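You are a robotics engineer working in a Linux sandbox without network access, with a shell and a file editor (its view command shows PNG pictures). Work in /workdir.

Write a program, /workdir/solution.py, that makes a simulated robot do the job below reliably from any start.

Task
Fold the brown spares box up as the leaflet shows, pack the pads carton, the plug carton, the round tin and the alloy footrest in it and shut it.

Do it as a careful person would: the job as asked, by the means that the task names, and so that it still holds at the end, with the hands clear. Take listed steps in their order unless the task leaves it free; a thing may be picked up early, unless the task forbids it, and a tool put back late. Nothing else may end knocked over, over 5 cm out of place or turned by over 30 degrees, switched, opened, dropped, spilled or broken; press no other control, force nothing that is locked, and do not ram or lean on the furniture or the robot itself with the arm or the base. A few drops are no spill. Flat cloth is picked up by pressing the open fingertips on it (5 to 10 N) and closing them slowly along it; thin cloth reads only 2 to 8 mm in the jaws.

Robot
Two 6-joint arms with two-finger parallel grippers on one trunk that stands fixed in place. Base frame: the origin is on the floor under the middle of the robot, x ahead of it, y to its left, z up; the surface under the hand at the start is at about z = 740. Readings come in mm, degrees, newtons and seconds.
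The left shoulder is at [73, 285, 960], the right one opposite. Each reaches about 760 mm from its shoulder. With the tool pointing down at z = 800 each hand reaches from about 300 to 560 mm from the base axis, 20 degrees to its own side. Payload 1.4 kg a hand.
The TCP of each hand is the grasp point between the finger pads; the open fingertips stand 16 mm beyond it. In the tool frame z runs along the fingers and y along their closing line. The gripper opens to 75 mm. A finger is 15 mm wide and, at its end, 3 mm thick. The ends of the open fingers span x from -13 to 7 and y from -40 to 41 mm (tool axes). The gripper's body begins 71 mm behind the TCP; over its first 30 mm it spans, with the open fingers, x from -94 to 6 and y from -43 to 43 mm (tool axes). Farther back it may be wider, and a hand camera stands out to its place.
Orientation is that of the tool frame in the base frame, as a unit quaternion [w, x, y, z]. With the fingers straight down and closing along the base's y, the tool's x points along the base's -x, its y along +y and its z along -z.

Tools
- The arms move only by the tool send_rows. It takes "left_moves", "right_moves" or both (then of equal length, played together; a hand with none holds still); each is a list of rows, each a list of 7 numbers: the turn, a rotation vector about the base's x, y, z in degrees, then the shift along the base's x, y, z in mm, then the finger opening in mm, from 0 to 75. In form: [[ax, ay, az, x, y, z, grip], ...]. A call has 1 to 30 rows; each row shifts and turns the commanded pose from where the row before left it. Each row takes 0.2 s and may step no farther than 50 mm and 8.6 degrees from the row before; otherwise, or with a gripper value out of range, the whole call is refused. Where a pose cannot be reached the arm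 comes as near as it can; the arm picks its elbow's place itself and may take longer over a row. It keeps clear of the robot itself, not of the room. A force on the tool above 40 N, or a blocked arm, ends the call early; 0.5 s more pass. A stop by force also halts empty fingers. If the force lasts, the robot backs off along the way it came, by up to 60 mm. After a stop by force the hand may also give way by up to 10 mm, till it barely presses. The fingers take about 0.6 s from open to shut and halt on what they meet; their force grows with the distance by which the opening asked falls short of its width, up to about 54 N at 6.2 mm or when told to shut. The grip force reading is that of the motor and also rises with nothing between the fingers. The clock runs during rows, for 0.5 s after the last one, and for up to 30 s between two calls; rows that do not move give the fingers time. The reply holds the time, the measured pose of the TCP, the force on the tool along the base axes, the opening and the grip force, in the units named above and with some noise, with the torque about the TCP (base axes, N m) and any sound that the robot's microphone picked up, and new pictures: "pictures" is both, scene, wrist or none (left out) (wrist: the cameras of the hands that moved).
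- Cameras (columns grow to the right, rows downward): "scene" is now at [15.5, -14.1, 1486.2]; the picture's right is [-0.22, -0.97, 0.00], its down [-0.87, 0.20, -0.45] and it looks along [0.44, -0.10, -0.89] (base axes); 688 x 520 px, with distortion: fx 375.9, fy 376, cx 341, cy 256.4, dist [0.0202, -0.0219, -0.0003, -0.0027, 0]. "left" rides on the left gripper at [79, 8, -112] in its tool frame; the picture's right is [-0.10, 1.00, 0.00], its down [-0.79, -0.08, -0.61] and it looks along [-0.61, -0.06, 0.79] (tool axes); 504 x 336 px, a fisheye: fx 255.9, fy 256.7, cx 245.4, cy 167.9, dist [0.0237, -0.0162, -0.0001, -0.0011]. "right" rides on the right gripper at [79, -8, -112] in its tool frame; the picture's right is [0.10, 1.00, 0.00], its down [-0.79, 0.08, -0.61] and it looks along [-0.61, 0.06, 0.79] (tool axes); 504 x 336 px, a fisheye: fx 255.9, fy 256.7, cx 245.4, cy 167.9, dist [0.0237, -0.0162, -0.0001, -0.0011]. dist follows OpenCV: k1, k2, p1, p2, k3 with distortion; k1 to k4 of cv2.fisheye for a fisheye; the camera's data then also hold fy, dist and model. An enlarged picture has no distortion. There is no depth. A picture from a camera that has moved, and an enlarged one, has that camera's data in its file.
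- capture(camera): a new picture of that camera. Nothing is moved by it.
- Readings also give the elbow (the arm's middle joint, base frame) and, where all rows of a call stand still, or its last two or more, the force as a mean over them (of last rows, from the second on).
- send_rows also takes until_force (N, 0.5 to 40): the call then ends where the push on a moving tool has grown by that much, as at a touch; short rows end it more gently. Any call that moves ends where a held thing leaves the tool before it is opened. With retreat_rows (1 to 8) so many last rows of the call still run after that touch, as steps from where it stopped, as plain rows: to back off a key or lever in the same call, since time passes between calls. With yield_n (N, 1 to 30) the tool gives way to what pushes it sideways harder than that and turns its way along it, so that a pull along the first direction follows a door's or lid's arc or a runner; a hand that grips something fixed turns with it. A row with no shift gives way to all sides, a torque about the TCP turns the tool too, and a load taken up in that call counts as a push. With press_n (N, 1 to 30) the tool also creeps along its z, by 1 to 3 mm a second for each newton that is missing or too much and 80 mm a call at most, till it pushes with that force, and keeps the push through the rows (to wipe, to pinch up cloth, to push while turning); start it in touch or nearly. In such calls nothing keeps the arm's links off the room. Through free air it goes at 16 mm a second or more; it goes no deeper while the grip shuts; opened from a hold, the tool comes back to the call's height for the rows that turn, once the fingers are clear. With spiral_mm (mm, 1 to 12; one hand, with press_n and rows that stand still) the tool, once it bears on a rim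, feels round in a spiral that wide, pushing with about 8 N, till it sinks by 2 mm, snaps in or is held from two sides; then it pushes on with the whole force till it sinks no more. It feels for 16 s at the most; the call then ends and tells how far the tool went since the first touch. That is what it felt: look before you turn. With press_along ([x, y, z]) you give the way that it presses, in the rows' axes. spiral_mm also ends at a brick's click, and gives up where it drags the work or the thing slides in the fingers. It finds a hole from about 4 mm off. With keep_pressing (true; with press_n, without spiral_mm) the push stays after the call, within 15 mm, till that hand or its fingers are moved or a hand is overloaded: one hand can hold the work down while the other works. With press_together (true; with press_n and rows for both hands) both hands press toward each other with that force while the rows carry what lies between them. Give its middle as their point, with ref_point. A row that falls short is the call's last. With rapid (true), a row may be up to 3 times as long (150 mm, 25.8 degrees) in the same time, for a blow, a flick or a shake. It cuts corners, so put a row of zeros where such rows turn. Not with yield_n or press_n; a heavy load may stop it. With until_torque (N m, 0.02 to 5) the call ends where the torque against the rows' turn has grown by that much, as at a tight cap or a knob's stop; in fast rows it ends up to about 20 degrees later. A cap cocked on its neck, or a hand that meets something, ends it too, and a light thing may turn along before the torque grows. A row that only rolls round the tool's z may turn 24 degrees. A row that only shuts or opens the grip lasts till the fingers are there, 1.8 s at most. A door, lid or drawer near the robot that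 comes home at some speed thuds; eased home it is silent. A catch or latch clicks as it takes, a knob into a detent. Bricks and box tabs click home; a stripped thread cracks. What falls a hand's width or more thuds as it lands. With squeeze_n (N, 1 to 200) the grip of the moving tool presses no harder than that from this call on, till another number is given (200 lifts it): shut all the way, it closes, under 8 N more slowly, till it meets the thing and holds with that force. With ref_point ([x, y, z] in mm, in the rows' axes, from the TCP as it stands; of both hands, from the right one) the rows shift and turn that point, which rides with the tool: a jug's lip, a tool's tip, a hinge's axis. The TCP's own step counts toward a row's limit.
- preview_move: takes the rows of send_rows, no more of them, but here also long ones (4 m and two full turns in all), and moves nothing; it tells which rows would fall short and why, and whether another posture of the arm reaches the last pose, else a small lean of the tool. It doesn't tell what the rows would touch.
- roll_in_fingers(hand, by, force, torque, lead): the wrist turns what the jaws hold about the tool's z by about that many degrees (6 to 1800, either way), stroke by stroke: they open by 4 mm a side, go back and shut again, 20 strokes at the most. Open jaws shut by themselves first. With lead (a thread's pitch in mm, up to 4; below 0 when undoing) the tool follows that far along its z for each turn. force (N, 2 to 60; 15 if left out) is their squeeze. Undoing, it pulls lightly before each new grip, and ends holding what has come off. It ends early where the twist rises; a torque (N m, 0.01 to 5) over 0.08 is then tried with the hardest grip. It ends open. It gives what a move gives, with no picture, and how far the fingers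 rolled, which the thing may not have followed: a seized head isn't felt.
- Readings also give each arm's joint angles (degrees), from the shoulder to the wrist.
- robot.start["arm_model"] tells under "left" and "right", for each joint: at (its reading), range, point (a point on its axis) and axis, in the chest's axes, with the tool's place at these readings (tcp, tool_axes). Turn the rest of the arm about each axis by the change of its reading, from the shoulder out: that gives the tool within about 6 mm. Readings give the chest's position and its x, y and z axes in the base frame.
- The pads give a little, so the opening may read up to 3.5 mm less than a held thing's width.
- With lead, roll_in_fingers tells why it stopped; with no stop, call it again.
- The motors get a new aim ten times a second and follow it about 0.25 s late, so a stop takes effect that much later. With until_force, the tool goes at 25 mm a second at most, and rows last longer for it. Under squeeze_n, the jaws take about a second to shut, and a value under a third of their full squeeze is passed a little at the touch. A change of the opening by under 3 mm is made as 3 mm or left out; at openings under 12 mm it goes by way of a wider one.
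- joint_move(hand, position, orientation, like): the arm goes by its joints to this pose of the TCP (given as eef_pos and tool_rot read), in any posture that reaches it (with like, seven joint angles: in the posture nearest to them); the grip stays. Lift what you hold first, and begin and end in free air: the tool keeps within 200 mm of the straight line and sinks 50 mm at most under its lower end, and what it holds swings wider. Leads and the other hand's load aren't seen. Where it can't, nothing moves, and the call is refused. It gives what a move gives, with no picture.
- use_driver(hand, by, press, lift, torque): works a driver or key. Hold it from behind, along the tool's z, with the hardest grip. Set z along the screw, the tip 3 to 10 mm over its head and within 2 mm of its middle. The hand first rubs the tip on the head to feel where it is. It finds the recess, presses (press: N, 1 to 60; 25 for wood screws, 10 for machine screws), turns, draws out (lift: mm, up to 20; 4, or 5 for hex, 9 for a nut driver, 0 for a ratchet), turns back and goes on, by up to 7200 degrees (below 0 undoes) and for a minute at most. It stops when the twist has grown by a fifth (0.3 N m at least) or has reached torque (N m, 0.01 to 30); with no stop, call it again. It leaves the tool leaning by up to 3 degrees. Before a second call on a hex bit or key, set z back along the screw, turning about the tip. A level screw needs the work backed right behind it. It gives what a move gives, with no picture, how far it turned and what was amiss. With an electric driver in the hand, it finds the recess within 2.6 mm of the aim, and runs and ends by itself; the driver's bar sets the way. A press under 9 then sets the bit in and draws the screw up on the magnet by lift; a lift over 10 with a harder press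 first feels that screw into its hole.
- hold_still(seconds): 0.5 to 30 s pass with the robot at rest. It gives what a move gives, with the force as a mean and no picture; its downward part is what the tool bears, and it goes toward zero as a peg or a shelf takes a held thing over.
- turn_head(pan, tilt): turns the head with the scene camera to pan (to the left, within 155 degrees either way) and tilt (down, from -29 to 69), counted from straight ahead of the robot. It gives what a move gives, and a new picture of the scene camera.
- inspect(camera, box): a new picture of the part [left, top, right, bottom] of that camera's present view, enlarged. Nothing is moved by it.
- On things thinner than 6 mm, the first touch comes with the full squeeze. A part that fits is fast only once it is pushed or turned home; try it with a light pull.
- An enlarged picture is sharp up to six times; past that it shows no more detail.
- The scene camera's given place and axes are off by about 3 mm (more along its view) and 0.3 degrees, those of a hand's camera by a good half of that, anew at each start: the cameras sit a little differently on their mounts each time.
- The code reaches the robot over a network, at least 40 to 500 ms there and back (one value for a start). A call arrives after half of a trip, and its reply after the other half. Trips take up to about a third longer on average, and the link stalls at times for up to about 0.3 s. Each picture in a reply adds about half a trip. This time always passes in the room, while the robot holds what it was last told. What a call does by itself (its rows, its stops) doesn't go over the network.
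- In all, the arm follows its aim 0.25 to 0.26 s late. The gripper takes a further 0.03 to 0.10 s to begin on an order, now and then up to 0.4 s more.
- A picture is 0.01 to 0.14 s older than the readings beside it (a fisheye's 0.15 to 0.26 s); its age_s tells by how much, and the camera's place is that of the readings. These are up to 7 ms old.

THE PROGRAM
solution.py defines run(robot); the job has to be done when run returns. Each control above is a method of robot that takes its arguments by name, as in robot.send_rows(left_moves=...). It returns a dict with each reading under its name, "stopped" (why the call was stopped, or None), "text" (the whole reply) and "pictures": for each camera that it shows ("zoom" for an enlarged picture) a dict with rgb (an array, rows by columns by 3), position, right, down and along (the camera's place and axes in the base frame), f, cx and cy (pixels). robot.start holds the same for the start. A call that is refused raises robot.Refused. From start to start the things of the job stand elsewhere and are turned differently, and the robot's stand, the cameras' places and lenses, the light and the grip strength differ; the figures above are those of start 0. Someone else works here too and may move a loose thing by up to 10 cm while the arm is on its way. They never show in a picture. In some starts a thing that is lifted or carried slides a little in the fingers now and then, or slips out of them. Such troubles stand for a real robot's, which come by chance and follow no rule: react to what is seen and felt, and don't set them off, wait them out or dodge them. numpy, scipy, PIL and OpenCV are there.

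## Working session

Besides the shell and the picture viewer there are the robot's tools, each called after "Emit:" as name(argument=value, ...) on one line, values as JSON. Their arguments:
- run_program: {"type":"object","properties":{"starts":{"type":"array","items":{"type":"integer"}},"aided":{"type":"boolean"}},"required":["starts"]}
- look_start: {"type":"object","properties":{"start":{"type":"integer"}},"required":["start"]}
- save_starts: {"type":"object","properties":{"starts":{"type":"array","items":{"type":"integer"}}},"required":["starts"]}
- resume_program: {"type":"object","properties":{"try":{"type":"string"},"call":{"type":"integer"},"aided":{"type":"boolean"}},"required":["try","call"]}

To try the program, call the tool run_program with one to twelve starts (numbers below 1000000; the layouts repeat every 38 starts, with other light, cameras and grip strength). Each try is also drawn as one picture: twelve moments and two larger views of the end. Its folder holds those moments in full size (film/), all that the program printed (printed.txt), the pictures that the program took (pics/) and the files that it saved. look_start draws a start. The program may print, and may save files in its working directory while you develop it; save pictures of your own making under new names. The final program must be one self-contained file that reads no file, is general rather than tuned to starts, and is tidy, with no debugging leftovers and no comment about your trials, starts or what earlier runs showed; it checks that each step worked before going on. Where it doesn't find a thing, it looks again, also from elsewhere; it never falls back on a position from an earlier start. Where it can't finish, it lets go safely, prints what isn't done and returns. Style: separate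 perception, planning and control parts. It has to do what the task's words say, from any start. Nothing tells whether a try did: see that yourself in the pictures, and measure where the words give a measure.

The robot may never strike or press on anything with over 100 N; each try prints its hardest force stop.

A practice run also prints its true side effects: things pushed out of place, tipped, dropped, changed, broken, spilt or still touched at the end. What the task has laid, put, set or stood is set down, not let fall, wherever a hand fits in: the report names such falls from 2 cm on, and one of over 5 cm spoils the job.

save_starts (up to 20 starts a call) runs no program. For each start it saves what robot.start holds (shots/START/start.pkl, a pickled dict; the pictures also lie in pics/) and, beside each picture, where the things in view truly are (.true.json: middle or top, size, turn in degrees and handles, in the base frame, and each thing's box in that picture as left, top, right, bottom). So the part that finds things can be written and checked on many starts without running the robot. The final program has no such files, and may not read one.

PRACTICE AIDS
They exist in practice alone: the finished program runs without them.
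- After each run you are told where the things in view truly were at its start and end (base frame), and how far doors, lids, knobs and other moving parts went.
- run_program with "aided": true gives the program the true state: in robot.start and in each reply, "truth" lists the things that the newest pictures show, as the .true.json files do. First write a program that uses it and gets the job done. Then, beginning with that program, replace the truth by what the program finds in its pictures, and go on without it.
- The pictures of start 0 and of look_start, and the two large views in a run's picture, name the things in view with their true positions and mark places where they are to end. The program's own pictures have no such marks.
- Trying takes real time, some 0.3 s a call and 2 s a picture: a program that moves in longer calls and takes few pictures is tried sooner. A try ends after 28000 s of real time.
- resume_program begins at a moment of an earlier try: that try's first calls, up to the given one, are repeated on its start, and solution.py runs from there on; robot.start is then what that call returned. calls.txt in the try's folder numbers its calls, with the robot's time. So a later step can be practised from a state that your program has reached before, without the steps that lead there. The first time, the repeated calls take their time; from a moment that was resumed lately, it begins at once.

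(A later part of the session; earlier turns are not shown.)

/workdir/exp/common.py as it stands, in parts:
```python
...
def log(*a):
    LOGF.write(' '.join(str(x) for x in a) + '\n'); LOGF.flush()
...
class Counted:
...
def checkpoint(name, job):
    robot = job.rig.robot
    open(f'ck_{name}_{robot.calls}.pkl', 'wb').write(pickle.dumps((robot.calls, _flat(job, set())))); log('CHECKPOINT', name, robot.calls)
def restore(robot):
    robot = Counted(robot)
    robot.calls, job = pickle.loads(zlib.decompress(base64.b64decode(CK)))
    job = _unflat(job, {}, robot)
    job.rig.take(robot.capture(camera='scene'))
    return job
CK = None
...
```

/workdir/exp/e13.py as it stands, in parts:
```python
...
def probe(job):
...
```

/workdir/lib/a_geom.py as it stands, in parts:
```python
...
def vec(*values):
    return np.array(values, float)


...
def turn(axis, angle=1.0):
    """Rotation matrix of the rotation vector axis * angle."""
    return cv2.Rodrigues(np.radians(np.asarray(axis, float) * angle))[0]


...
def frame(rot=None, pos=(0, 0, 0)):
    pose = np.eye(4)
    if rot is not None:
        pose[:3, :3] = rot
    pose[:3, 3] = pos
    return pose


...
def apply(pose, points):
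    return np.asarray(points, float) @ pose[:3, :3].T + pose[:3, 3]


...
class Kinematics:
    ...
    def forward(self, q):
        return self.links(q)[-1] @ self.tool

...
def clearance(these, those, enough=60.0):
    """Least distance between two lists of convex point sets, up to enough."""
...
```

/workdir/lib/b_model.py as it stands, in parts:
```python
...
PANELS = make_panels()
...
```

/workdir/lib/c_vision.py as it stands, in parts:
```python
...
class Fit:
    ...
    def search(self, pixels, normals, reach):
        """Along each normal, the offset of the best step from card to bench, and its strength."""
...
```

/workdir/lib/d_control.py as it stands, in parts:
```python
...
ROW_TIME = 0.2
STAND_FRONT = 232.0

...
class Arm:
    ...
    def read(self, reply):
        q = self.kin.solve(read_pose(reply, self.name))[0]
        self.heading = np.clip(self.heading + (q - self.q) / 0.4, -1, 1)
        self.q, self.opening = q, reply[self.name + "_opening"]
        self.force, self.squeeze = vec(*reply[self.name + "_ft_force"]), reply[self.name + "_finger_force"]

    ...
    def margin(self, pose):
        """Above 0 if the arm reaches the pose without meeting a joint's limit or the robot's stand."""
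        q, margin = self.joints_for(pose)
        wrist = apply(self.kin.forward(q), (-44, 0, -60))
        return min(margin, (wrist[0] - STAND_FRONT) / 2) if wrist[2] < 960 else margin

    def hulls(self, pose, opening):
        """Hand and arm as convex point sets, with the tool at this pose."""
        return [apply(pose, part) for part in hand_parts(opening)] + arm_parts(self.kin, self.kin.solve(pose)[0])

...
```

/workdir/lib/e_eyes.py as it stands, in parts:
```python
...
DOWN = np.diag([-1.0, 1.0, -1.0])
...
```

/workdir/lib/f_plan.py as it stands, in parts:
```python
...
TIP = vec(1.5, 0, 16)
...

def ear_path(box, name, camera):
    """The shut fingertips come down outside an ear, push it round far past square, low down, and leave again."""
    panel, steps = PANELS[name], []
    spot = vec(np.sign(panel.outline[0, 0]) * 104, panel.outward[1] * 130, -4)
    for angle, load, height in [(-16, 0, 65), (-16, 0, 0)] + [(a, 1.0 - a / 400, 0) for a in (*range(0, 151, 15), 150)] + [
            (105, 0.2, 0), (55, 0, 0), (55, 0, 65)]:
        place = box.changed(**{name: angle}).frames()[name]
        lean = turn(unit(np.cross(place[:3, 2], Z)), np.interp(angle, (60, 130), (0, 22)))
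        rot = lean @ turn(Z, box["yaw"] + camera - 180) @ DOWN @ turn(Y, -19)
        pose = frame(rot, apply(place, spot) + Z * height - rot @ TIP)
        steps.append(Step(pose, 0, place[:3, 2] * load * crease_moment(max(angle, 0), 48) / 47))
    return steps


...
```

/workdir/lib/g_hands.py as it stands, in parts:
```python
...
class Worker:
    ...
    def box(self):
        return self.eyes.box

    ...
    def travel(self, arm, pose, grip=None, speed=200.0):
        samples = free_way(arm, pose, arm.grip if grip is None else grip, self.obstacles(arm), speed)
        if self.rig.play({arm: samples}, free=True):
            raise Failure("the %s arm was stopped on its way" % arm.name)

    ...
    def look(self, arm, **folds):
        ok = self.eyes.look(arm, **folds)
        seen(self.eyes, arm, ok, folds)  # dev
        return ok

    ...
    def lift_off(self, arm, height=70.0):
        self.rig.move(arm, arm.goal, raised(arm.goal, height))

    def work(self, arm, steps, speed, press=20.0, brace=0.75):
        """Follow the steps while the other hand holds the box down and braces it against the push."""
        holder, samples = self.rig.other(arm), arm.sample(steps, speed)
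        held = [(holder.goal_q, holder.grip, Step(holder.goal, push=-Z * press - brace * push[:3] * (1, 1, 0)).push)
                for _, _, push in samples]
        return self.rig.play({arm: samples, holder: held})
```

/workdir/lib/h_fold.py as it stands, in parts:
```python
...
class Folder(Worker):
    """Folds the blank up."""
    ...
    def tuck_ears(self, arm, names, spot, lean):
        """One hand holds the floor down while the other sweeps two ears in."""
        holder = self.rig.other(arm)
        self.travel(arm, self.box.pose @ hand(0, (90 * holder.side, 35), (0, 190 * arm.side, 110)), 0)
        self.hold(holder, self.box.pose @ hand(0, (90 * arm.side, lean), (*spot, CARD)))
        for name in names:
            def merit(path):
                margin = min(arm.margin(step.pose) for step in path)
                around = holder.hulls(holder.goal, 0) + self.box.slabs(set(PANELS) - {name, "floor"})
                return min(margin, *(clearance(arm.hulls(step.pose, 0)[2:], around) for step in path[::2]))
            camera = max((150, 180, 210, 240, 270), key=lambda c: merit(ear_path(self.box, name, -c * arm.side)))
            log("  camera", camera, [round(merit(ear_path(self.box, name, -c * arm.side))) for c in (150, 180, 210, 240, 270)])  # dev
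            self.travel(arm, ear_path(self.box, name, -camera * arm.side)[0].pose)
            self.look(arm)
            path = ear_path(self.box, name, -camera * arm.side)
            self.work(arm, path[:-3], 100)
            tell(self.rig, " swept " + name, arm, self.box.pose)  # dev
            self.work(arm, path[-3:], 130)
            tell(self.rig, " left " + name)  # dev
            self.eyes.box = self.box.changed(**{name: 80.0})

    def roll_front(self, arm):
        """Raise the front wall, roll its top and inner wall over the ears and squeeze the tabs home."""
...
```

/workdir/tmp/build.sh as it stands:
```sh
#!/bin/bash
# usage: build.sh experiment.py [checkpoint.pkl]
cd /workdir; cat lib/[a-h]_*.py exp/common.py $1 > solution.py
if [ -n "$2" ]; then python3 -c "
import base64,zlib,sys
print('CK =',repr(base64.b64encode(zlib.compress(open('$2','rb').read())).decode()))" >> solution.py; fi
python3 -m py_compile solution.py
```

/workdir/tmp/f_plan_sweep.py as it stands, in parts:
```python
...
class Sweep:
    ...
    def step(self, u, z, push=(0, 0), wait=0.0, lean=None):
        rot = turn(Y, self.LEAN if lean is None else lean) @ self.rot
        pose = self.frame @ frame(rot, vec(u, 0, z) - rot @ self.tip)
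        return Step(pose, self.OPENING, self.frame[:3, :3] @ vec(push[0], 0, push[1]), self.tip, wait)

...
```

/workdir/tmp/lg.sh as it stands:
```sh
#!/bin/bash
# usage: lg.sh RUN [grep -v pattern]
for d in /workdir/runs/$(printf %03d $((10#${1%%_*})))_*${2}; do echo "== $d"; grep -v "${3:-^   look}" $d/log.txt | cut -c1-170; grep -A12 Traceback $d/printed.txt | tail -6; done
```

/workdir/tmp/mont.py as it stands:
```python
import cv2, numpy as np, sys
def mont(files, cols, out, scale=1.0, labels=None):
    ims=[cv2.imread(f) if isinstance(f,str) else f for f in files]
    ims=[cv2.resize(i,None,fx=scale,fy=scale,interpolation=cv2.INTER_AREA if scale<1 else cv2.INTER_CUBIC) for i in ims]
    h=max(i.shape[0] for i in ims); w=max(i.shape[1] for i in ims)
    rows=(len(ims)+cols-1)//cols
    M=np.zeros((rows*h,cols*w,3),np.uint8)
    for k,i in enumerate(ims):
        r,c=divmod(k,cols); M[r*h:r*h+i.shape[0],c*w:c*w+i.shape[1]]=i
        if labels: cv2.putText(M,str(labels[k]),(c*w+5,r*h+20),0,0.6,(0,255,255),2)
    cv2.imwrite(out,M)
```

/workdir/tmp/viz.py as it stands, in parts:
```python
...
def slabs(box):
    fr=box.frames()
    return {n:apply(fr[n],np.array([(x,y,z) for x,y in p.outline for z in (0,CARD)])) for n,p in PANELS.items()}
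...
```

Emit:
run_program(starts=[15,23,29], aided=true)

```text
start 15: the program ran to its end; ended at 59 s after 96 calls; force stops 0; side effects: none; picture: runs/039_start15/film.png
truly, at the start (base frame, mm): brown spares box middle [415.0, 91.0, 741.0], turned -2.0 degrees; pads carton middle [313.0, -242.0, 750.0], turned 144.0 degrees; brown spares box inside top [415.0, 92.0, 743.0], turned -2.0 degrees; plug carton middle [372.0, -407.0, 750.0], turned 125.0 degrees; round tin middle [613.0, -305.0, 750.0], turned -178.0 degrees; alloy footrest middle [423.0, -274.0, 750.0], turned 144.0 degrees; brown spares box left front ear middle [294.0, -19.0, 741.0], turned to -0.0 degrees (shut 90.0, open 0.0); brown spares box left side middle [297.0, 94.0, 741.0], turned to 0.0 degrees (shut 90.0, open 0.0); brown spares box front wall middle [412.0, -23.0, 741.0], turned to -0.0 degrees (shut 90.0, open 0.0); brown spares box wall top middle [411.0, -52.0, 741.0], turned to -0.0 degrees (shut 90.0, open 0.0); brown spares box inner wall middle [410.0, -82.0, 741.0], turned to -0.0 degrees (shut 90.0, open 0.0); brown spares box left back ear middle [300.0, 206.0, 741.0], turned to 0.0 degrees (shut 90.0, open 0.0); brown spares box back wall middle [418.0, 204.0, 741.0], turned to -0.0 degrees (shut 90.0, open 0.0); brown spares box right front ear middle [530.0, -25.0, 741.0], turned to -0.0 degrees (shut 90.0, open 0.0); brown spares box right side middle [533.0, 87.0, 741.0], turned to 0.0 degrees (shut 90.0, open 0.0); brown spares box left lid wing middle [313.0, 318.0, 741.0], turned to 0.0 degrees (shut 90.0, open 0.0)
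truly, at the end (base frame, mm): brown spares box middle [383.0, 104.0, 741.0], turned -3.0 degrees; pads carton middle [313.0, -242.0, 750.0], turned 144.0 degrees; brown spares box inside top [383.0, 105.0, 743.0], turned -3.0 degrees; plug carton middle [372.0, -407.0, 750.0], turned 125.0 degrees; round tin middle [613.0, -305.0, 750.0], turned -178.0 degrees; alloy footrest middle [423.0, -274.0, 750.0], turned 144.0 degrees; brown spares box lid flap middle [398.0, 428.0, 741.0], turned to 0.0 degrees (shut 90.0, open 0.0); brown spares box left lid wing middle [286.0, 333.0, 742.0], turned to 0.0 degrees (shut 90.0, open 0.0); brown spares box lid middle [393.0, 325.0, 742.0], turned to -0.0 degrees (shut 90.0, open 0.0); brown spares box left back ear middle [270.0, 221.0, 742.0], turned to 0.1 degrees (shut 90.0, open 0.0); brown spares box right lid wing middle [501.0, 323.0, 742.0], turned to 0.0 degrees (shut 90.0, open 0.0); brown spares box back wall middle [388.0, 217.0, 742.0], turned to 0.0 degrees (shut 90.0, open 0.0)
truly, parts that move: brown spares box left front ear turns from 90 (shut) to 0 (open) degrees: -0 at the start, -0 to -0 on the way, -0 at the end; brown spares box left side turns from 90 (shut) to 0 (open) degrees: 0 at the start, 0 to 0.1 on the way, 0.1 at the end; brown spares box front wall turns from 90 (shut) to 0 (open) degrees: -0 at the start, -0 to -0 on the way, 0 at the end; brown spares box wall top turns from 90 (shut) to 0 (open) degrees: -0 at the start, -0 to -0 on the way, 0 at the end; brown spares box inner wall turns from 90 (shut) to 0 (open) degrees: -0 at the start, -0 to -0 on the way, -0 at the end; brown spares box left back ear turns from 90 (shut) to 0 (open) degrees: 0 at the start, 0 to 0.1 on the way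, 0.1 at the end; brown spares box back wall turns from 90 (shut) to 0 (open) degrees: -0 at the start, -0 to -0 on the way, 0 at the end; brown spares box right front ear turns from 90 (shut) to 0 (open) degrees: -0 at the start, -0 to -0 on the way, -0 at the end

start 23: the program ran to its end; ended at 404 s after 170 calls; force stops 1, the hardest at 40 N; side effects: none; picture: runs/039_start23/film.png
truly, at the start (base frame, mm): brown spares box middle [452.0, 61.0, 741.0], turned -5.0 degrees; pads carton middle [259.0, -254.0, 750.0], turned 86.0 degrees; brown spares box inside top [452.0, 62.0, 743.0], turned -5.0 degrees; plug carton middle [587.0, -304.0, 750.0], turned -89.0 degrees; round tin middle [416.0, -264.0, 750.0], turned -146.0 degrees; alloy footrest middle [343.0, -297.0, 750.0], turned -91.0 degrees; brown spares box left front ear middle [325.0, -42.0, 741.0], turned to -0.0 degrees (shut 90.0, open 0.0); brown spares box left side middle [334.0, 70.0, 741.0], turned to 0.0 degrees (shut 90.0, open 0.0); brown spares box front wall middle [443.0, -52.0, 741.0], turned to -0.0 degrees (shut 90.0, open 0.0); brown spares box wall top middle [440.0, -82.0, 741.0], turned to -0.0 degrees (shut 90.0, open 0.0); brown spares box left back ear middle [344.0, 182.0, 741.0], turned to 0.0 degrees (shut 90.0, open 0.0); brown spares box inner wall middle [438.0, -111.0, 741.0], turned to -0.0 degrees (shut 90.0, open 0.0); brown spares box back wall middle [461.0, 173.0, 741.0], turned to -0.0 degrees (shut 90.0, open 0.0); brown spares box right front ear middle [560.0, -61.0, 741.0], turned to -0.0 degrees (shut 90.0, open 0.0); brown spares box right side middle [570.0, 51.0, 741.0], turned to 0.0 degrees (shut 90.0, open 0.0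); brown spares box left lid wing middle [363.0, 293.0, 741.0], turned to 0.0 degrees (shut 90.0, open 0.0)
truly, at the end (base frame, mm): brown spares box middle [394.0, 70.0, 742.0], turned -10.0 degrees; pads carton middle [259.0, -254.0, 750.0], turned 86.0 degrees; brown spares box inside top [394.0, 72.0, 743.0], turned -10.0 degrees; plug carton middle [587.0, -304.0, 750.0], turned -89.0 degrees; round tin middle [416.0, -264.0, 750.0], turned -146.0 degrees; alloy footrest middle [343.0, -297.0, 750.0], turned -91.0 degrees; brown spares box inner wall middle [363.0, -98.0, 752.0], turned to 23.7 degrees (shut 90.0, open 0.0); brown spares box wall top middle [368.0, -71.0, 742.0], turned to -0.6 degrees (shut 90.0, open 0.0); brown spares box front wall middle [374.0, -41.0, 742.0], turned to -0.2 degrees (shut 90.0, open 0.0); brown spares box right front ear middle [473.0, -59.0, 767.0], turned to -0.1 degrees (shut 90.0, open 0.0); brown spares box left front ear middle [275.0, -22.0, 767.0], turned to -0.1 degrees (shut 90.0, open 0.0); brown spares box right side middle [493.0, 52.0, 767.0], turned to 69.8 degrees (shut 90.0, open 0.0); brown spares box left side middle [295.0, 88.0, 767.0], turned to 69.8 degrees (shut 90.0, open 0.0); brown spares box back wall middle [415.0, 181.0, 742.0], turned to 0.0 degrees (shut 90.0, open 0.0); brown spares box right back ear middle [514.0, 163.0, 766.0], turned to -0.3 degrees (shut 90.0, open 0.0); brown spares box left back ear middle [316.0, 199.0, 766.0], turned to 0.0 degrees (shut 90.0, open 0.0)
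truly, parts that move: brown spares box left front ear turns from 90 (shut) to 0 (open) degrees: -0 at the start, -0.1 to 0.4 on the way, -0.1 at the end; brown spares box left side turns from 90 (shut) to 0 (open) degrees: 0 at the start, 0 to 131.5 on the way, 69.8 at the end; brown spares box front wall turns from 90 (shut) to 0 (open) degrees: -0 at the start, -0.4 to 0.8 on the way, -0.2 at the end; brown spares box wall top turns from 90 (shut) to 0 (open) degrees: -0 at the start, -0.9 to 10.7 on the way, -0.6 at the end; brown spares box left back ear turns from 90 (shut) to 0 (open) degrees: 0 at the start, 0 to 0.5 on the way, 0 at the end; brown spares box inner wall turns from 90 (shut) to 0 (open) degrees: -0 at the start, -0.1 to 52.4 on the way, 23.7 at the end; brown spares box back wall turns from 90 (shut) to 0 (open) degrees: -0 at the start, -0 to 0.3 on the way, 0 at the end; brown spares box right front ear turns from 90 (shut) to 0 (open) degrees: -0 at the start, -0.1 to 0.2 on the way, -0.1 at the end

start 29: the program ran to its end; ended at 314 s after 161 calls; force stops 3, the hardest at 40 N; side effects: none; picture: runs/039_start29/film.png
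truly, at the start (base frame, mm): brown spares box middle [438.0, 161.0, 741.0], turned -4.0 degrees; pads carton middle [418.0, -280.0, 750.0], turned -76.0 degrees; brown spares box inside top [438.0, 162.0, 743.0], turned -4.0 degrees; plug carton middle [616.0, -212.0, 750.0], turned -139.0 degrees; round tin middle [504.0, -158.0, 750.0], turned 74.0 degrees; alloy footrest middle [291.0, -259.0, 750.0], turned 166.0 degrees; brown spares box left front ear middle [313.0, 57.0, 741.0], turned to -0.0 degrees (shut 90.0, open 0.0); brown spares box left side middle [320.0, 169.0, 741.0], turned to 0.0 degrees (shut 90.0, open 0.0); brown spares box front wall middle [430.0, 48.0, 741.0], turned to -0.0 degrees (shut 90.0, open 0.0); brown spares box wall top middle [428.0, 18.0, 741.0], turned to -0.0 degrees (shut 90.0, open 0.0); brown spares box inner wall middle [426.0, -12.0, 741.0], turned to -0.0 degrees (shut 90.0, open 0.0); brown spares box left back ear middle [328.0, 281.0, 741.0], turned to 0.0 degrees (shut 90.0, open 0.0); brown spares box back wall middle [446.0, 274.0, 741.0], turned to -0.0 degrees (shut 90.0, open 0.0); brown spares box right front ear middle [548.0, 40.0, 741.0], turned to -0.0 degrees (shut 90.0, open 0.0); brown spares box right side middle [556.0, 152.0, 741.0], turned to 0.0 degrees (shut 90.0, open 0.0); brown spares box right back ear middle [564.0, 265.0, 741.0], turned to 0.0 degrees (shut 90.0, open 0.0)
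truly, at the end (base frame, mm): brown spares box middle [386.0, 71.0, 742.0], turned -9.0 degrees; pads carton middle [418.0, -280.0, 750.0], turned -76.0 degrees; brown spares box inside top [387.0, 73.0, 743.0], turned -9.0 degrees; plug carton middle [616.0, -212.0, 750.0], turned -139.0 degrees; round tin middle [504.0, -158.0, 750.0], turned 74.0 degrees; alloy footrest middle [291.0, -259.0, 750.0], turned 166.0 degrees; brown spares box inner wall middle [360.0, -97.0, 750.0], turned to 20.6 degrees (shut 90.0, open 0.0); brown spares box wall top middle [364.0, -70.0, 742.0], turned to -0.5 degrees (shut 90.0, open 0.0); brown spares box front wall middle [369.0, -40.0, 742.0], turned to -0.1 degrees (shut 90.0, open 0.0); brown spares box right front ear middle [467.0, -55.0, 767.0], turned to -0.9 degrees (shut 90.0, open 0.0); brown spares box left front ear middle [269.0, -24.0, 766.0], turned to -0.1 degrees (shut 90.0, open 0.0); brown spares box right side middle [484.0, 56.0, 767.0], turned to 73.4 degrees (shut 90.0, open 0.0); brown spares box left side middle [286.0, 87.0, 766.0], turned to 68.5 degrees (shut 90.0, open 0.0); brown spares box back wall middle [404.0, 183.0, 741.0], turned to 0.0 degrees (shut 90.0, open 0.0); brown spares box right back ear middle [502.0, 167.0, 767.0], turned to -0.7 degrees (shut 90.0, open 0.0); brown spares box left back ear middle [304.0, 198.0, 766.0], turned to 0.1 degrees (shut 90.0, open 0.0)
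truly, parts that move: brown spares box left front ear turns from 90 (shut) to 0 (open) degrees: -0 at the start, -0.1 to 0.4 on the way, -0.1 at the end; brown spares box left side turns from 90 (shut) to 0 (open) degrees: 0 at the start, 0 to 130.5 on the way, 68.5 at the end; brown spares box front wall turns from 90 (shut) to 0 (open) degrees: -0 at the start, -0.3 to 0.8 on the way, -0.1 at the end; brown spares box wall top turns from 90 (shut) to 0 (open) degrees: -0 at the start, -0.8 to 10.6 on the way, -0.5 at the end; brown spares box inner wall turns from 90 (shut) to 0 (open) degrees: -0 at the start, -0.1 to 48.2 on the way, 20.6 at the end; brown spares box left back ear turns from 90 (shut) to 0 (open) degrees: 0 at the start, 0 to 0.4 on the way, 0.1 at the end; brown spares box back wall turns from 90 (shut) to 0 (open) degrees: -0 at the start, -0.1 to 0.8 on the way, 0 at the end; brown spares box right front ear turns from 90 (shut) to 0 (open) degrees: -0 at the start, -11.6 to 0.3 on the way, -0.9 at the end
```

```bash
cd /workdir; cat > tmp/sh.sh <<'EOF'
#!/bin/bash
# short log: sh.sh RUN [start] [grep -v pattern]
/workdir/tmp/lg.sh $1 "$2" "${3:-^   look . True.*[0-9] $\|drag}" | sed -E 's/ (off|rot) \[[^]]*\]//g; s/ lag [0-9]+\/[0-9]+//; s/ miss \[[^]]*\]//; s/ n [0-9]+ sup/ /; s/ +/ /g; s/ 74[12] / /'
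EOF
chmod +x tmp/sh.sh; tmp/sh.sh 39; head -c 1200 runs/039_start15/probe.txt
```

```text
== /workdir/runs/039_start15
CHECKPOINT placed 26
== /workdir/runs/039_start23
CHECKPOINT placed 26
[75.4] shut l g 58.6 gF 16 tip [-7 2 1] F [ 4 -1 21] | 
[79.0] lever 42 52 l g 31.7 gF 0 tip [4 2 1] F [-2 -1 15] | (396 98 -8 0) far=9 
[85.6] far | (390 99 -8 0) 
 look l True 0.97 box 383 96 -8.7 far 0(9)
[94.8] shut l g 60.3 gF 16 tip [-9 0 1] F [ 4 -3 21] | 
[97.8] lever 42 52 l g 48.9 gF 0 tip [ 2 -0 5] F [-4 2 -0] | far=19 STOP row 11 (left hand): F 40 N 
[103.9] far | (384 101 -9 0) far=17 
 look l True 0.94 box 377 98 -8.7 far 9(17)
[113.5] shut l g 56.9 gF 16 tip [-7 1 1] F [ 6 -3 22] | (386 101 -9 0) 
[117.4] lever 48 51 l g 44.1 gF 12 tip [3 3 3] F [-6 0 21] | far=72 
[124.0] far | (382 102 -9 0) far=36 
 look l True 0.97 box 372 99 -9.4 far 26(36)
[134.1] shut l g 34.4 gF 4 tip [-5 -1 1] F [-2 0 22] | (386 101 -9 0) far=59 
[137.1] pinch l g 2.1 gF 58 tip [ 2 -1 2] F [-1 1 13] | (383 102 -9 0) far=92 
[141.8] bent 48 l g 3.1 gF 58 tip [-2 -3 4] F [ 6 -6 17] | (381 101 744 -10 1) far=132 
[148.3] far | (371 106 -11 0) far=71 
 look l True 0.85 box 365 105 -11.0 far 68(71)
[173.5] shut l g 57.1 gF 17 tip [-7 -3 3] F [-4 -1 21] | (394 112 -10 0) 
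[177.4] lever 40 52 l g 31.1 gF 0 tip [-1 -2 1] F [-4 1 16] | (392 112 -10 0) near=4 
[183.9] near | 
 look l True 0.99 box 386 112 -10.1 near 2(4)
[193.4] shut l g 54.4 gF 16 tip [-3 -3 3] F [-6 -0 20] | (388 112 -10 0) 
[196.8] lever 40 52 l g 48.3 gF 16 tip [-0 -3 2] F [-4 0 17] | near=48 
[203.4] near | (390 113 -10 0) near=17 
 look l True 1.00 box 385 114 -10.0 near 17(17)
[212.9] shut l g 52.3 gF 14 tip [-4 -3 3] F [-6 -1 19] | (386 113 -11 0) 
[216.9] lever 40 49 l g 46.6 gF 17 tip [-2 -2 2] F [-2 -1 18] | near=62 
[223.1] near | near=31 
 look l True 0.98 box 382 113 -10.3 near 25(31)
[232.8] shut l g 47.9 gF 6 tip [-7 -3 3] F [-5 -1 19] | (383 114 -11 0) near=35 
[236.1] lever 40 46 l g 30.2 gF 0 tip [-6 -2 1] F [-0 -1 17] | near=95 
[242.4] near | near=48 
 look l True 0.93 box 381 112 -10.6 near 36(48)
[254.4] shut l g 35.5 gF 2 tip [-6 -2 4] F [-4 1 11] | (380 115 -11 0) near=54 
[257.2] pinch l g 2.1 gF 58 tip [-2 -2 5] F [-4 0 12] | near=91 far=70 
[261.9] bent 44 l g 2.7 gF 58 tip [-2 -2 1] F [-8 0 17] | near=132 
[268.4] near | (386 115 -10 0) near=70 
 look l True 0.95 box 381 111 -10.3 near 65(70)
CHECKPOINT sides 112
[300.8] shut r g 54.8 gF 14 tip [-4 -2 -1] F [-1 -4 22] | (399 86 -10 0) 
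[303.6] lever 28 51 r g 53.1 gF 15 tip [-5 -1 -1] F [-3 -5 18] | inner=22 top=11 
[309.7] inner | inner=5 top=0 
 look r True 1.00 box 390 88 -9.2 inner 2(5)
[319.5] shut r g 56.1 gF 17 tip [-4 -1 -1] F [ 3 -3 23] | (398 81 -10 0) 
[322.8] lever 28 50 r g 52.3 gF 14 tip [-3 -0 -2] F [-3 -5 19] | inner=25 top=9 
[328.9] inner | (398 86 -10 0) inner=7 top=0 
 look r True 0.97 box 389 87 -9.3 inner 1(7)
[338.6] shut r g 57.5 gF 14 tip [-6 -3 -1] F [-3 -6 23] | (397 81 -10 0) 
[341.3] lever 28 50 r g 47.5 gF 15 tip [-0 -2 -1] F [-4 -6 18] | inner=34 top=6 
[347.3] inner | inner=12 top=0 
 look r True 0.99 box 388 84 -9.3 inner 6(12)
[357.0] shut r g 56.7 gF 16 tip [-5 -2 -1] F [-1 -5 22] | (396 76 -10 0) 
[359.7] lever 30 50 r g 46.6 gF 16 tip [ 1 -1 -1] F [-4 -5 19] | inner=42 top=6 
[365.8] inner | (396 78 -10 0) inner=17 top=0 
 look r True 0.96 box 387 79 -9.5 inner 7(17)
[375.7] shut r g 56.1 gF 15 tip [-5 1 -1] F [-0 -5 22] | (395 71 -10 0) 
[378.8] lever 30 50 r g 45.4 gF 17 tip [ 1 2 -1] F [-2 -4 18] | (395 73 -10 0) inner=48 top=5 
[384.9] inner | inner=21 top=0 
 look r True 0.99 box 386 75 -9.7 inner 15(21)
[394.5] shut r g 55.2 gF 15 tip [-7 -1 -1] F [-2 -5 22] | (394 68 -10 0) 
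[397.3] lever 30 48 r g 44.1 gF 14 tip [-1 1 -1] F [-2 -5 16] | (394 70 -10 0) inner=52 top=5 
[403.4] inner | inner=24 top=0 
 look r True 0.99 box 385 72 -10.1 inner 19(24)
CHECKPOINT inner 170
== /workdir/runs/039_start29
CHECKPOINT placed 31
[68.8] shut l g 56.5 gF 17 tip [-8 1 -1] F [ 4 -2 22] | (383 105 -7 0) 
[72.0] lever 42 52 l g 31.9 gF 0 tip [-0 2 -3] F [-4 1 16] | (387 105 -7 0) far=4 
[77.3] far | (384 105 -7 0) 
 look l True 1.00 box 385 102 -7.1 far 1(4)
[85.2] shut l g 53.9 gF 16 tip [-6 1 -1] F [ 3 -1 21] | (386 105 -7 0) far=7 
[88.9] lever 42 52 l g 48.6 gF 16 tip [-0 1 -3] F [-3 0 17] | far=54 
[94.2] far | far=25 
 look l True 0.94 box 385 102 -7.3 far 14(25)
[102.0] shut l g 49.6 gF 10 tip [-4 -2 -1] F [ 2 -1 21] | (388 104 -7 0) far=26 
[105.6] lever 48 50 l g 40.4 gF 13 tip [ 5 -0 -3] F [-5 0 19] | (393 104 -7 0) far=86 
[111.0] far | (390 105 -8 0) far=42 
 look l True 0.99 box 389 104 -7.6 far 39(42)
[119.7] shut l g 33.0 gF 2 tip [-6 -1 -1] F [ 2 -0 14] | (393 105 -7 0) far=56 
[122.1] pinch l g 2.1 gF 53 tip [-0 -0 -0] F [ 6 -3 13] | far=92 
[126.3] bent 58 l g 5.1 gF 54 tip [-3 -4 -0] F [ 5 -3 16] | (389 103 745 -10 2) far=140 far_back=-12 far_front=-12 near=2 
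[132.1] far | (378 107 -10 0) far=74 far_back=0 far_front=0 near=0 
 look l True 0.94 box 381 108 -9.4 far 80(74)
[142.4] shut l g 56.4 gF 16 tip [-5 -1 -0] F [-6 2 18] | 
[145.4] lever 40 52 l g 31.6 gF 0 tip [ 1 -0 0] F [-2 -0 17] | (376 106 -10 0) near=5 
[150.7] near | 
 look l True 0.99 box 379 110 -9.3 near 6(5)
[157.3] shut l g 55.8 gF 14 tip [-5 -1 -0] F [-5 1 19] | 
[160.3] lever 40 52 l g 48.4 gF 14 tip [-1 -1 1] F [-4 -1 17] | near=44 
[165.6] near | (378 106 -10 0) near=16 
 look l True 0.91 box 381 110 -9.3 near 5(16)
[173.3] shut l g 57.6 gF 14 tip [-5 -2 -1] F [-5 0 20] | (374 107 -10 0) 
[176.3] lever 40 52 l g 46.9 gF 15 tip [ 2 -1 0] F [-3 1 17] | near=62 
[181.7] near | (376 107 -10 0) near=29 
 look l True 0.90 box 381 110 -9.3 near 17(29)
[189.6] shut l g 46.8 gF 4 tip [-4 -1 -1] F [-5 0 20] | (372 108 -10 0) near=41 
[192.7] lever 40 49 l g 31.9 gF 0 tip [-5 -1 -0] F [-2 -1 17] | near=99 
[197.8] near | near=48 
 look l True 0.89 box 378 110 -9.6 near 37(48)
[205.6] shut l g 40.4 gF 1 tip [-7 -1 1] F [-4 0 12] | near=51 
[208.0] pinch l g 2.1 gF 54 tip [-0 -1 2] F [-5 1 12] | near=91 
[212.2] bent 44 l g 3.1 gF 54 tip [-1 -1 1] F [-8 -0 17] | near=130 
[217.6] near | (374 108 -9 0) near=69 
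 look l True 0.91 box 378 108 -8.6 near 65(69)
CHECKPOINT sides 111
[244.3] shut r g 55.8 gF 14 tip [-5 -2 1] F [-0 -3 22] | (389 84 -9 0) 
[247.3] lever 28 51 r g 53.1 gF 16 tip [-5 -2 -0] F [ 1 -2 19] | inner=23 top=11 
[252.2] inner | (389 86 -9 0) inner=6 far=73 top=0 
 look r True 0.99 box 389 89 -8.1 inner 2(6)
[260.2] shut r g 57.1 gF 15 tip [-5 1 0] F [-0 -5 23] | (388 81 -9 0) 
[262.7] lever 28 50 r g 52.4 gF 16 tip [-4 1 -1] F [-2 -4 18] | inner=32 top=9 
[267.6] inner | (389 85 -9 0) inner=10 top=0 
 look r True 0.96 box 389 88 -8.0 inner 3(10)
[275.8] shut r g 57.4 gF 14 tip [-6 1 0] F [-3 -5 22] | (388 80 -9 0) 
[278.2] lever 28 50 r g 46.9 gF 15 tip [ 1 -0 -0] F [-3 -6 18] | inner=38 top=6 
[283.1] inner | inner=14 top=0 
 look r True 1.00 box 388 83 -8.1 inner 10(14)
[291.0] shut r g 56.4 gF 15 tip [-5 -0 0] F [ 3 -2 23] | (387 76 -9 0) 
[293.4] lever 30 49 r g 46.0 gF 15 tip [ 1 -1 -0] F [ 1 -2 17] | inner=43 top=6 
[298.3] inner | inner=17 top=0 
 look r True 1.00 box 386 79 -8.1 inner 14(17)
[306.3] shut r g 55.8 gF 15 tip [-5 -0 0] F [-0 -4 22] | (386 70 -9 0) 
[308.7] lever 30 49 r g 45.3 gF 15 tip [ 1 -1 -1] F [-3 -4 18] | inner=48 top=5 
[313.6] inner | inner=21 top=0 
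 look r True 1.00 box 385 74 -8.2 inner 19(21)
CHECKPOINT inner 161
left y 0 cam 180 tilt 19 z 755: left hand would fall short: row 9, 10, 11, 12, 13, 14, 15, 16, 17, 18, 19, 20, 21, 22, 23 (row 9: the arm would meet the robot's body; short by 5.0 mm and 0.0 degrees; no clear posture reaches the last pose from here)
left y 0 cam 180 tilt 19 z 800: left hand would fall short: row 21, 22, 23 (row 21: the arm would meet the robot's body; short by 10.0 mm and 0.0 degrees; no clear posture reaches the last pose from here)
left y 0 cam 180 tilt 0 z 755: left hand would fall short: row 23 (row 23: the arm would meet the robot's body; short by 10.0 mm and 0.0 degrees; no clear posture reaches the last pose from here; it does with the tool turned by [0.0, 30.0, 0.0] degrees about the base axes)
left y 0 cam 180 tilt 0 z 800: left hand would fall short: row 23 (row 23: the arm would meet the robot's body; short by 10.0 mm and 0.0 degrees; no clear posture reaches the last pose from here)
left y 0 cam 135 tilt 19 z 755: left hand would fall short: row 13, 14, 15, 16, 17, 18, 19, 20, 21, 22, 23 (row 13: the arm would meet the robot's body; short by 4.0 mm and 0.0 degrees; no clear posture reaches the last pose from here)
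left y 0 cam 135 tilt 19 z 800: left ha
```

```bash
cd /workdir && cat > tmp/t3.py <<'EOF'
import sys,re; sys.path.insert(0,'tmp')
from dev import *
for line in open('runs/039_start15/probe.txt'):
    m=re.match(r'(\w+) y (\S+) cam (\S+) tilt (\S+) z (\d+): (.*)',line)
    if not m: print(line[:100]); continue
    arm,y,cam,tilt,z,t=m.groups(); y,cam,tilt,z=map(float,(y,cam,tilt,z))
    k=re.search(r'\(row (\d+): (.*?); short by (\S+) mm',t)
    if not k: print(arm[0],y,cam,tilt,z,'ok'); continue
    x=380-10*(int(k[1])-1)+float(k[3])
    rot = turn(Z, cam - 180) @ DOWN @ turn(Y, -tilt); pose = frame(rot, vec(x, y, z) - rot @ TIP)
    print(arm[0],int(y),int(cam),int(tilt),int(z),'r',k[1],k[2][-12:],'tipx %.0f'%x,'cam',apply(pose,(84,0,-122)).round().astype(int),'wr',apply(pose,(-44,0,-185)).round().astype(int),'body',apply(pose,(-44,0,-60)).round().astype(int))
EOF
python3 tmp/t3.py | sed 's/  */ /g' | grep -v " ok" | grep " 755 \| 800 r 1[0-9]\| 800 r [0-9] " | cut -c1-130
```

```text
l 0 180 19 755 r 9 robot's body tipx 305 cam [182 0 859] wr [283 0 960] body [323 0 842]
l 0 180 0 755 r 23 robot's body tipx 170 cam [ 88 0 893] wr [216 0 956] body [216 0 831]
l 0 135 19 755 r 13 robot's body tipx 264 cam [177 87 859] wr [248 16 960] body [277 -13 842]
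l 0 135 19 800 r 17 robot's body tipx 224 cam [137 87 904] wr [ 208 16 1005] body [237 -13 887]
l 0 -135 19 755 r 12 robot's body tipx 276 cam [189 -87 859] wr [260 -16 960] body [289 13 842]
l 0 -135 19 800 r 17 robot's body tipx 224 cam [137 -87 904] wr [ 208 -16 1005] body [237 13 887]
l 0 90 19 755 r 17 robot's body tipx 228 cam [228 123 859] wr [228 22 960] body [228 -18 842]
l 0 90 19 800 r 17 robot's body tipx 224 cam [224 123 904] wr [ 224 22 1005] body [224 -18 887]
l 0 90 0 755 r 17 robot's body tipx 228 cam [228 82 893] wr [228 -46 956] body [228 -46 831]
l 0 90 0 800 r 18 robot's body tipx 221 cam [221 82 938] wr [ 221 -46 1001] body [221 -46 876]
l 0 -90 19 755 r 1 he shoulder) tipx 455 cam [ 455 -123 859] wr [455 -22 960] body [455 18 842]
l 0 -90 19 800 r 1 he shoulder) tipx 453 cam [ 453 -123 904] wr [ 453 -22 1005] body [453 18 887]
l 110 180 19 755 r 9 robot's body tipx 305 cam [182 110 859] wr [283 110 960] body [323 110 842]
l 110 180 0 755 r 23 robot's body tipx 170 cam [ 88 110 893] wr [216 110 956] body [216 110 831]
l 110 135 19 755 r 13 robot's body tipx 264 cam [177 197 859] wr [248 126 960] body [277 97 842]
l 110 135 19 800 r 18 robot's body tipx 223 cam [136 197 904] wr [ 207 126 1005] body [236 97 887]
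l 110 -135 19 755 r 12 robot's body tipx 276 cam [189 23 859] wr [260 94 960] body [289 123 842]
l 110 -135 19 800 r 17 robot's body tipx 224 cam [137 23 904] wr [ 208 94 1005] body [237 123 887]
l 110 90 19 755 r 17 robot's body tipx 227 cam [227 233 859] wr [227 132 960] body [227 92 842]
l 110 90 19 800 r 17 robot's body tipx 224 cam [224 233 904] wr [ 224 132 1005] body [224 92 887]
l 110 90 0 755 r 17 robot's body tipx 227 cam [227 192 893] wr [227 64 956] body [227 64 831]
l 110 90 0 800 r 18 robot's body tipx 221 cam [221 192 938] wr [ 221 64 1001] body [221 64 876]
l 110 -90 19 755 r 1 he shoulder) tipx 402 cam [402 -13 859] wr [402 88 960] body [402 128 842]
l 110 -90 19 800 r 1 he shoulder) tipx 401 cam [401 -13 904] wr [ 401 88 1005] body [401 128 887]
l 220 180 19 755 r 9 robot's body tipx 305 cam [182 220 859] wr [283 220 960] body [323 220 842]
l 220 180 19 800 r 18 robot's body tipx 221 cam [ 98 220 904] wr [ 199 220 1005] body [239 220 887]
l 220 180 0 755 r 21 robot's body tipx 189 cam [106 220 893] wr [234 220 956] body [234 220 831]
l 220 135 19 755 r 13 robot's body tipx 264 cam [177 307 859] wr [248 236 960] body [277 207 842]
l 220 135 19 800 r 17 robot's body tipx 224 cam [137 307 904] wr [ 208 236 1005] body [237 207 887]
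l 220 -135 19 755 r 12 robot's body tipx 276 cam [189 133 859] wr [260 204 960] body [289 233 842]
l 220 -135 19 800 r 17 robot's body tipx 224 cam [137 133 904] wr [ 208 204 1005] body [237 233 887]
l 220 90 19 755 r 17 robot's body tipx 227 cam [227 343 859] wr [227 242 960] body [227 202 842]
l 220 90 19 800 r 17 robot's body tipx 224 cam [224 343 904] wr [ 224 242 1005] body [224 202 887]
l 220 90 0 755 r 17 robot's body tipx 227 cam [227 302 893] wr [227 174 956] body [227 174 831]
l 220 90 0 800 r 18 robot's body tipx 221 cam [221 302 938] wr [ 221 174 1001] body [221 174 876]
l 220 -90 19 755 r 15 he shoulder) tipx 250 cam [250 97 859] wr [250 198 960] body [250 238 842]
l 220 -90 19 800 r 15 he shoulder) tipx 250 cam [250 97 904] wr [ 250 198 1005] body [250 238 887]
r -30 180 19 755 r 9 robot's body tipx 305 cam [182 -30 859] wr [283 -30 960] body [323 -30 842]
r -30 180 0 755 r 23 robot's body tipx 170 cam [ 88 -30 893] wr [216 -30 956] body [216 -30 831]
r -30 -135 19 755 r 14 robot's body tipx 263 cam [ 176 -117 859] wr [247 -46 960] body [276 -17 842]
r -30 -135 19 800 r 17 robot's body tipx 224 cam [ 137 -117 904] wr [ 208 -46 1005] body [237 -17 887]
r -30 135 19 755 r 12 robot's body tipx 276 cam [189 57 859] wr [260 -14 960] body [289 -43 842]
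r -30 135 19 800 r 17 robot's body tipx 224 cam [137 57 904] wr [ 208 -14 1005] body [237 -43 887]
r -30 -90 19 755 r 17 robot's body tipx 227 cam [ 227 -153 859] wr [227 -52 960] body [227 -12 842]
r -30 -90 19 800 r 17 robot's body tipx 224 cam [ 224 -153 904] wr [ 224 -52 1005] body [224 -12 887]
r -30 -90 0 755 r 17 robot's body tipx 227 cam [ 227 -112 893] wr [227 16 956] body [227 16 831]
r -30 -90 0 800 r 18 robot's body tipx 221 cam [ 221 -112 938] wr [ 221 16 1001] body [221 16 876]
r -30 90 19 755 r 1 he shoulder) tipx 440 cam [440 93 859] wr [440 -8 960] body [440 -48 842]
r -30 90 19 800 r 1 he shoulder) tipx 438 cam [438 93 904] wr [ 438 -8 1005] body [438 -48 887]
r -130 180 19 755 r 9 robot's body tipx 304 cam [ 181 -130 859] wr [ 282 -130 960] body [ 322 -130 842]
r -130 180 0 755 r 23 robot's body tipx 170 cam [ 88 -130 893] wr [ 216 -130 956] body [ 216 -130 831]
r -130 -135 19 755 r 14 robot's body tipx 263 cam [ 176 -217 859] wr [ 247 -146 960] body [ 276 -117 842]
r -130 -135 19 800 r 18 robot's body tipx 223 cam [ 136 -217 904] wr [ 207 -146 1005] body [ 236 -117 887]
r -130 135 19 755 r 12 robot's body tipx 276 cam [189 -43 859] wr [ 260 -114 960] body [ 289 -143 842]
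r -130 135 19 800 r 17 robot's body tipx 224 cam [137 -43 904] wr [ 208 -114 1005] body [ 237 -143 887]
r -130 -90 19 755 r 17 robot's body tipx 227 cam [ 227 -253 859] wr [ 227 -152 960] body [ 227 -112 842]
r -130 -90 19 800 r 17 robot's body tipx 224 cam [ 224 -253 904] wr [ 224 -152 1005] body [ 224 -112 887]
r -130 -90 0 755 r 17 robot's body tipx 227 cam [ 227 -212 893] wr [227 -84 956] body [227 -84 831]
r -130 -90 0 800 r 18 robot's body tipx 221 cam [ 221 -212 938] wr [ 221 -84 1001] body [221 -84 876]
r -130 90 19 755 r 1 he shoulder) tipx 391 cam [391 -7 859] wr [ 391 -108 960] body [ 391 -148 842]
r -130 90 19 800 r 1 he shoulder) tipx 391 cam [391 -7 904] wr [ 391 -108 1005] body [ 391 -148 887]
```

```bash
cd /workdir && python3 - <<'EOF'
p='lib/d_control.py'; s=open(p).read()
old=s[s.index("        wrist = apply(self.kin.forward(q), (-44, 0, -60))"):s.index("    def hulls(self")]
s=s.replace(old,'''        for point, front, top in STAND:
            x, _, z = apply(self.kin.forward(q), point)
            margin = min(margin, max(front - x, 0) / -2 if z < top and x < front else max(x - front, z - top) / 2)
        return margin

''').replace("margin = min(margin, max(front - x, 0) / -2 if z < top and x < front else max(x - front, z - top) / 2)","margin = min(margin, max(x - front, z - top) / 2)")
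s=s.replace("STAND_FRONT = 232.0","STAND = (((-44, 0, -60), 232, 930), ((84, 0, -122), 194, 893))")
open(p,'w').write(s)
p='lib/f_plan.py'; s=open(p).read()
s=s.replace("def ear_path(box, name, camera):","def ear_path(box, name, camera, tilt):").replace("@ DOWN @ turn(Y, -19)","@ DOWN @ turn(Y, -tilt)")
open(p,'w').write(s)
p='lib/h_fold.py'; s=open(p).read()
a=s.index("            def merit(path):"); b=s.index("            self.work(arm, path[:-3], 100)")
s=s[:a]+'''            def merit(stance):
                path = ear_path(self.box, name, *stance)
                around = holder.hulls(holder.goal, 0) + self.box.slabs(set(PANELS) - {name, "floor"})
                room = min(clearance(arm.hulls(step.pose, 0)[2:], around) for step in path[::2])
                return min(room, *(2 * arm.margin(step.pose) for step in path)) + stance[1] / 4
            stance = max(((-camera * arm.side, tilt) for camera in range(150, 301, 30) for tilt in (19, 8)), key=merit)
            log("  stance", stance, round(merit(stance)))  # dev
            self.travel(arm, ear_path(self.box, name, *stance)[0].pose)
            self.look(arm)
            path = ear_path(self.box, name, *stance)
'''+s[b:]
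open(p,'w').write(s)
s=open('tmp/fake.py').read(); print(s)
EOF
cat > exp/e14.py <<'EOF'
def run(robot):
    job = restore(robot) if CK else Folder(Counted(robot))
    L, R = job.left, job.right
    def stage(n): 
        if getattr(job, 'stage', 0) < n: job.stage = n; return True
    if stage(4):
        job.tuck_ears(L, ('near_back', 'far_back'), (-20, -65), 25); job.lift_off(R); checkpoint('back_ears', job)
    if stage(5):
        job.tuck_ears(R, ('far_front', 'near_front'), (-20, 58), 15); checkpoint('front_ears', job)
    if stage(6):
        job.roll_front(R); checkpoint('front', job)
EOF
tmp/build.sh exp/e14.py runs/039_start29/ck_inner_161.pkl
```

```text
"""dry run of solution.py against an ideal robot that shows a drawn flat blank: catches plain bugs and reach failures"""
import sys,pickle,os,numpy as np,cv2
sys.path.insert(0,'/workdir/tmp')
os.makedirs('/tmp/dry',exist_ok=True); os.chdir('/tmp/dry')
S={}; exec(compile(open('/workdir/solution.py').read(),'solution.py','exec'),S)
import json
from scipy.spatial.transform import Rotation
class Fake:
    class Refused(Exception): pass
    def __init__(s,n,box=None):
        s.start=pickle.load(open(f'/workdir/shots/{n}/start.pkl','rb'))
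        T=[t for t in json.load(open(f'/workdir/shots/{n}/pics/000_scene.true.json'))['things'] if t['name']=='brown spares box'][0]
        s.box=box or S['Box'](*T['centre'][:2],T['yaw']); s.t=0; s.calls=0; s.pics=0
        s.pose={h:S['read_pose'](s.start,h) for h in ('left','right')}; s.open={h:75. for h in s.pose}
        s.mount={h:S['inverse'](s.pose[h])@S['View'](s.start['pictures'][h]).given for h in s.pose}
        s.scene=dict(s.start['pictures']['scene'])
    def reply(s,**pics):
        r=dict(t=round(s.t,1),stopped=None,text='',pictures=pics); s.calls+=1; s.pics+=len(pics)
        for h,T in s.pose.items():
            x,y,z,w=Rotation.from_matrix(T[:3,:3]).as_quat()
            r.update({h+'_eef_pos':T[:3,3].tolist(),h+'_tool_rot':[w,x,y,z],h+'_opening':s.open[h],h+'_ft_force':[0,0,0],h+'_finger_force':5})
        return r
    def render(s,c):
        c=dict(c); c['rgb']=np.full(c['rgb'].shape,60,np.uint8); v=S['View'](c); fr=s.box.frames()
        for n,p in S['PANELS'].items():
            o=p.outline; pts=np.concatenate([np.linspace(a,b,8) for a,b in zip(o,np.roll(o,-1,0))])
            uv=v.project(S['apply'](fr[n],np.c_[pts,np.full(len(pts),2.8)]))
            cv2.fillPoly(c['rgb'],[np.round(np.clip(uv,-4e3,4e3)*8).astype(np.int32)],(170,135,95),cv2.LINE_8,3)
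        return c
    def cam(s,camera):
        if camera=='scene': return s.scene
        T=s.pose[camera]@s.mount[camera]
        return dict(s.start['pictures'][camera],position=T[:3,3],right=T[:3,0],down=T[:3,1],along=T[:3,2])
    def capture(s,camera): s.t+=.5; return s.reply(**{camera:s.render(s.cam(camera))})
    def turn_head(s,pan,tilt):
        R=S['turn'](S['Z'],pan)@S['turn'](S['Y'],tilt); s.scene.update(right=-R[:,1],down=-R[:,2],along=R[:,0]); return s.capture('scene')
    def inspect(s,camera,box):
        c=dict(s.cam(camera)); k=min(688/(box[2]-box[0]),516/(box[3]-box[1])); s.t+=.5
        c.update(f=c['f']*k,cx=344-k*((box[0]+box[2])/2-c['cx']),cy=258-k*((box[1]+box[3])/2-c['cy']),rgb=np.zeros((516,688,3)))
        for x in ('fy','dist','model'): c.pop(x)
        return s.reply(zoom=s.render(c))
    def send_rows(s,left_moves=None,right_moves=None,**k):
        s.sq=k.get('squeeze_n',getattr(s,'sq',200))
        for h,rows in (('left',left_moves),('right',right_moves)):
            if not rows: continue
            assert len(rows)<=30; n=len(rows)
            for r in rows:
                assert np.linalg.norm(r[:3])<=8.6 and np.linalg.norm(r[3:6])<=50 and 0<=r[6]<=75,r
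                s.pose[h]=S['frame'](S['turn'](r[:3])@s.pose[h][:3,:3],s.pose[h][:3,3]+r[3:6]); s.open[h]=r[6]+(20 if s.sq<20 and 0<r[6]<55 else 0)
        s.t+=.2*n+.8; return s.reply()
    def hold_still(s,seconds): s.t+=seconds; return s.reply()
def stub(s,a,**k):
    s.box=s.box.changed(**{n:min(hi,(75 if n!='inner' else 15)) for n,(lo,hi) in k.items()}); return True
if __name__=='__main__':
    f=Fake(int(sys.argv[1]))
    if S.get("CK"):
        j=S["restore"](f); f.box=j.box; f.pose={a.name:a.aim for a in j.rig.arms}
    S["Eyes"].look=stub; S["seen"]=lambda *a: None
    S['FRICTION_LAG'][:]=0; S['STIFFNESS'][:]=1e5
    S['run'](f); print('dry run ended: t',round(f.t),'calls',f.calls,'pics',f.pics)
```

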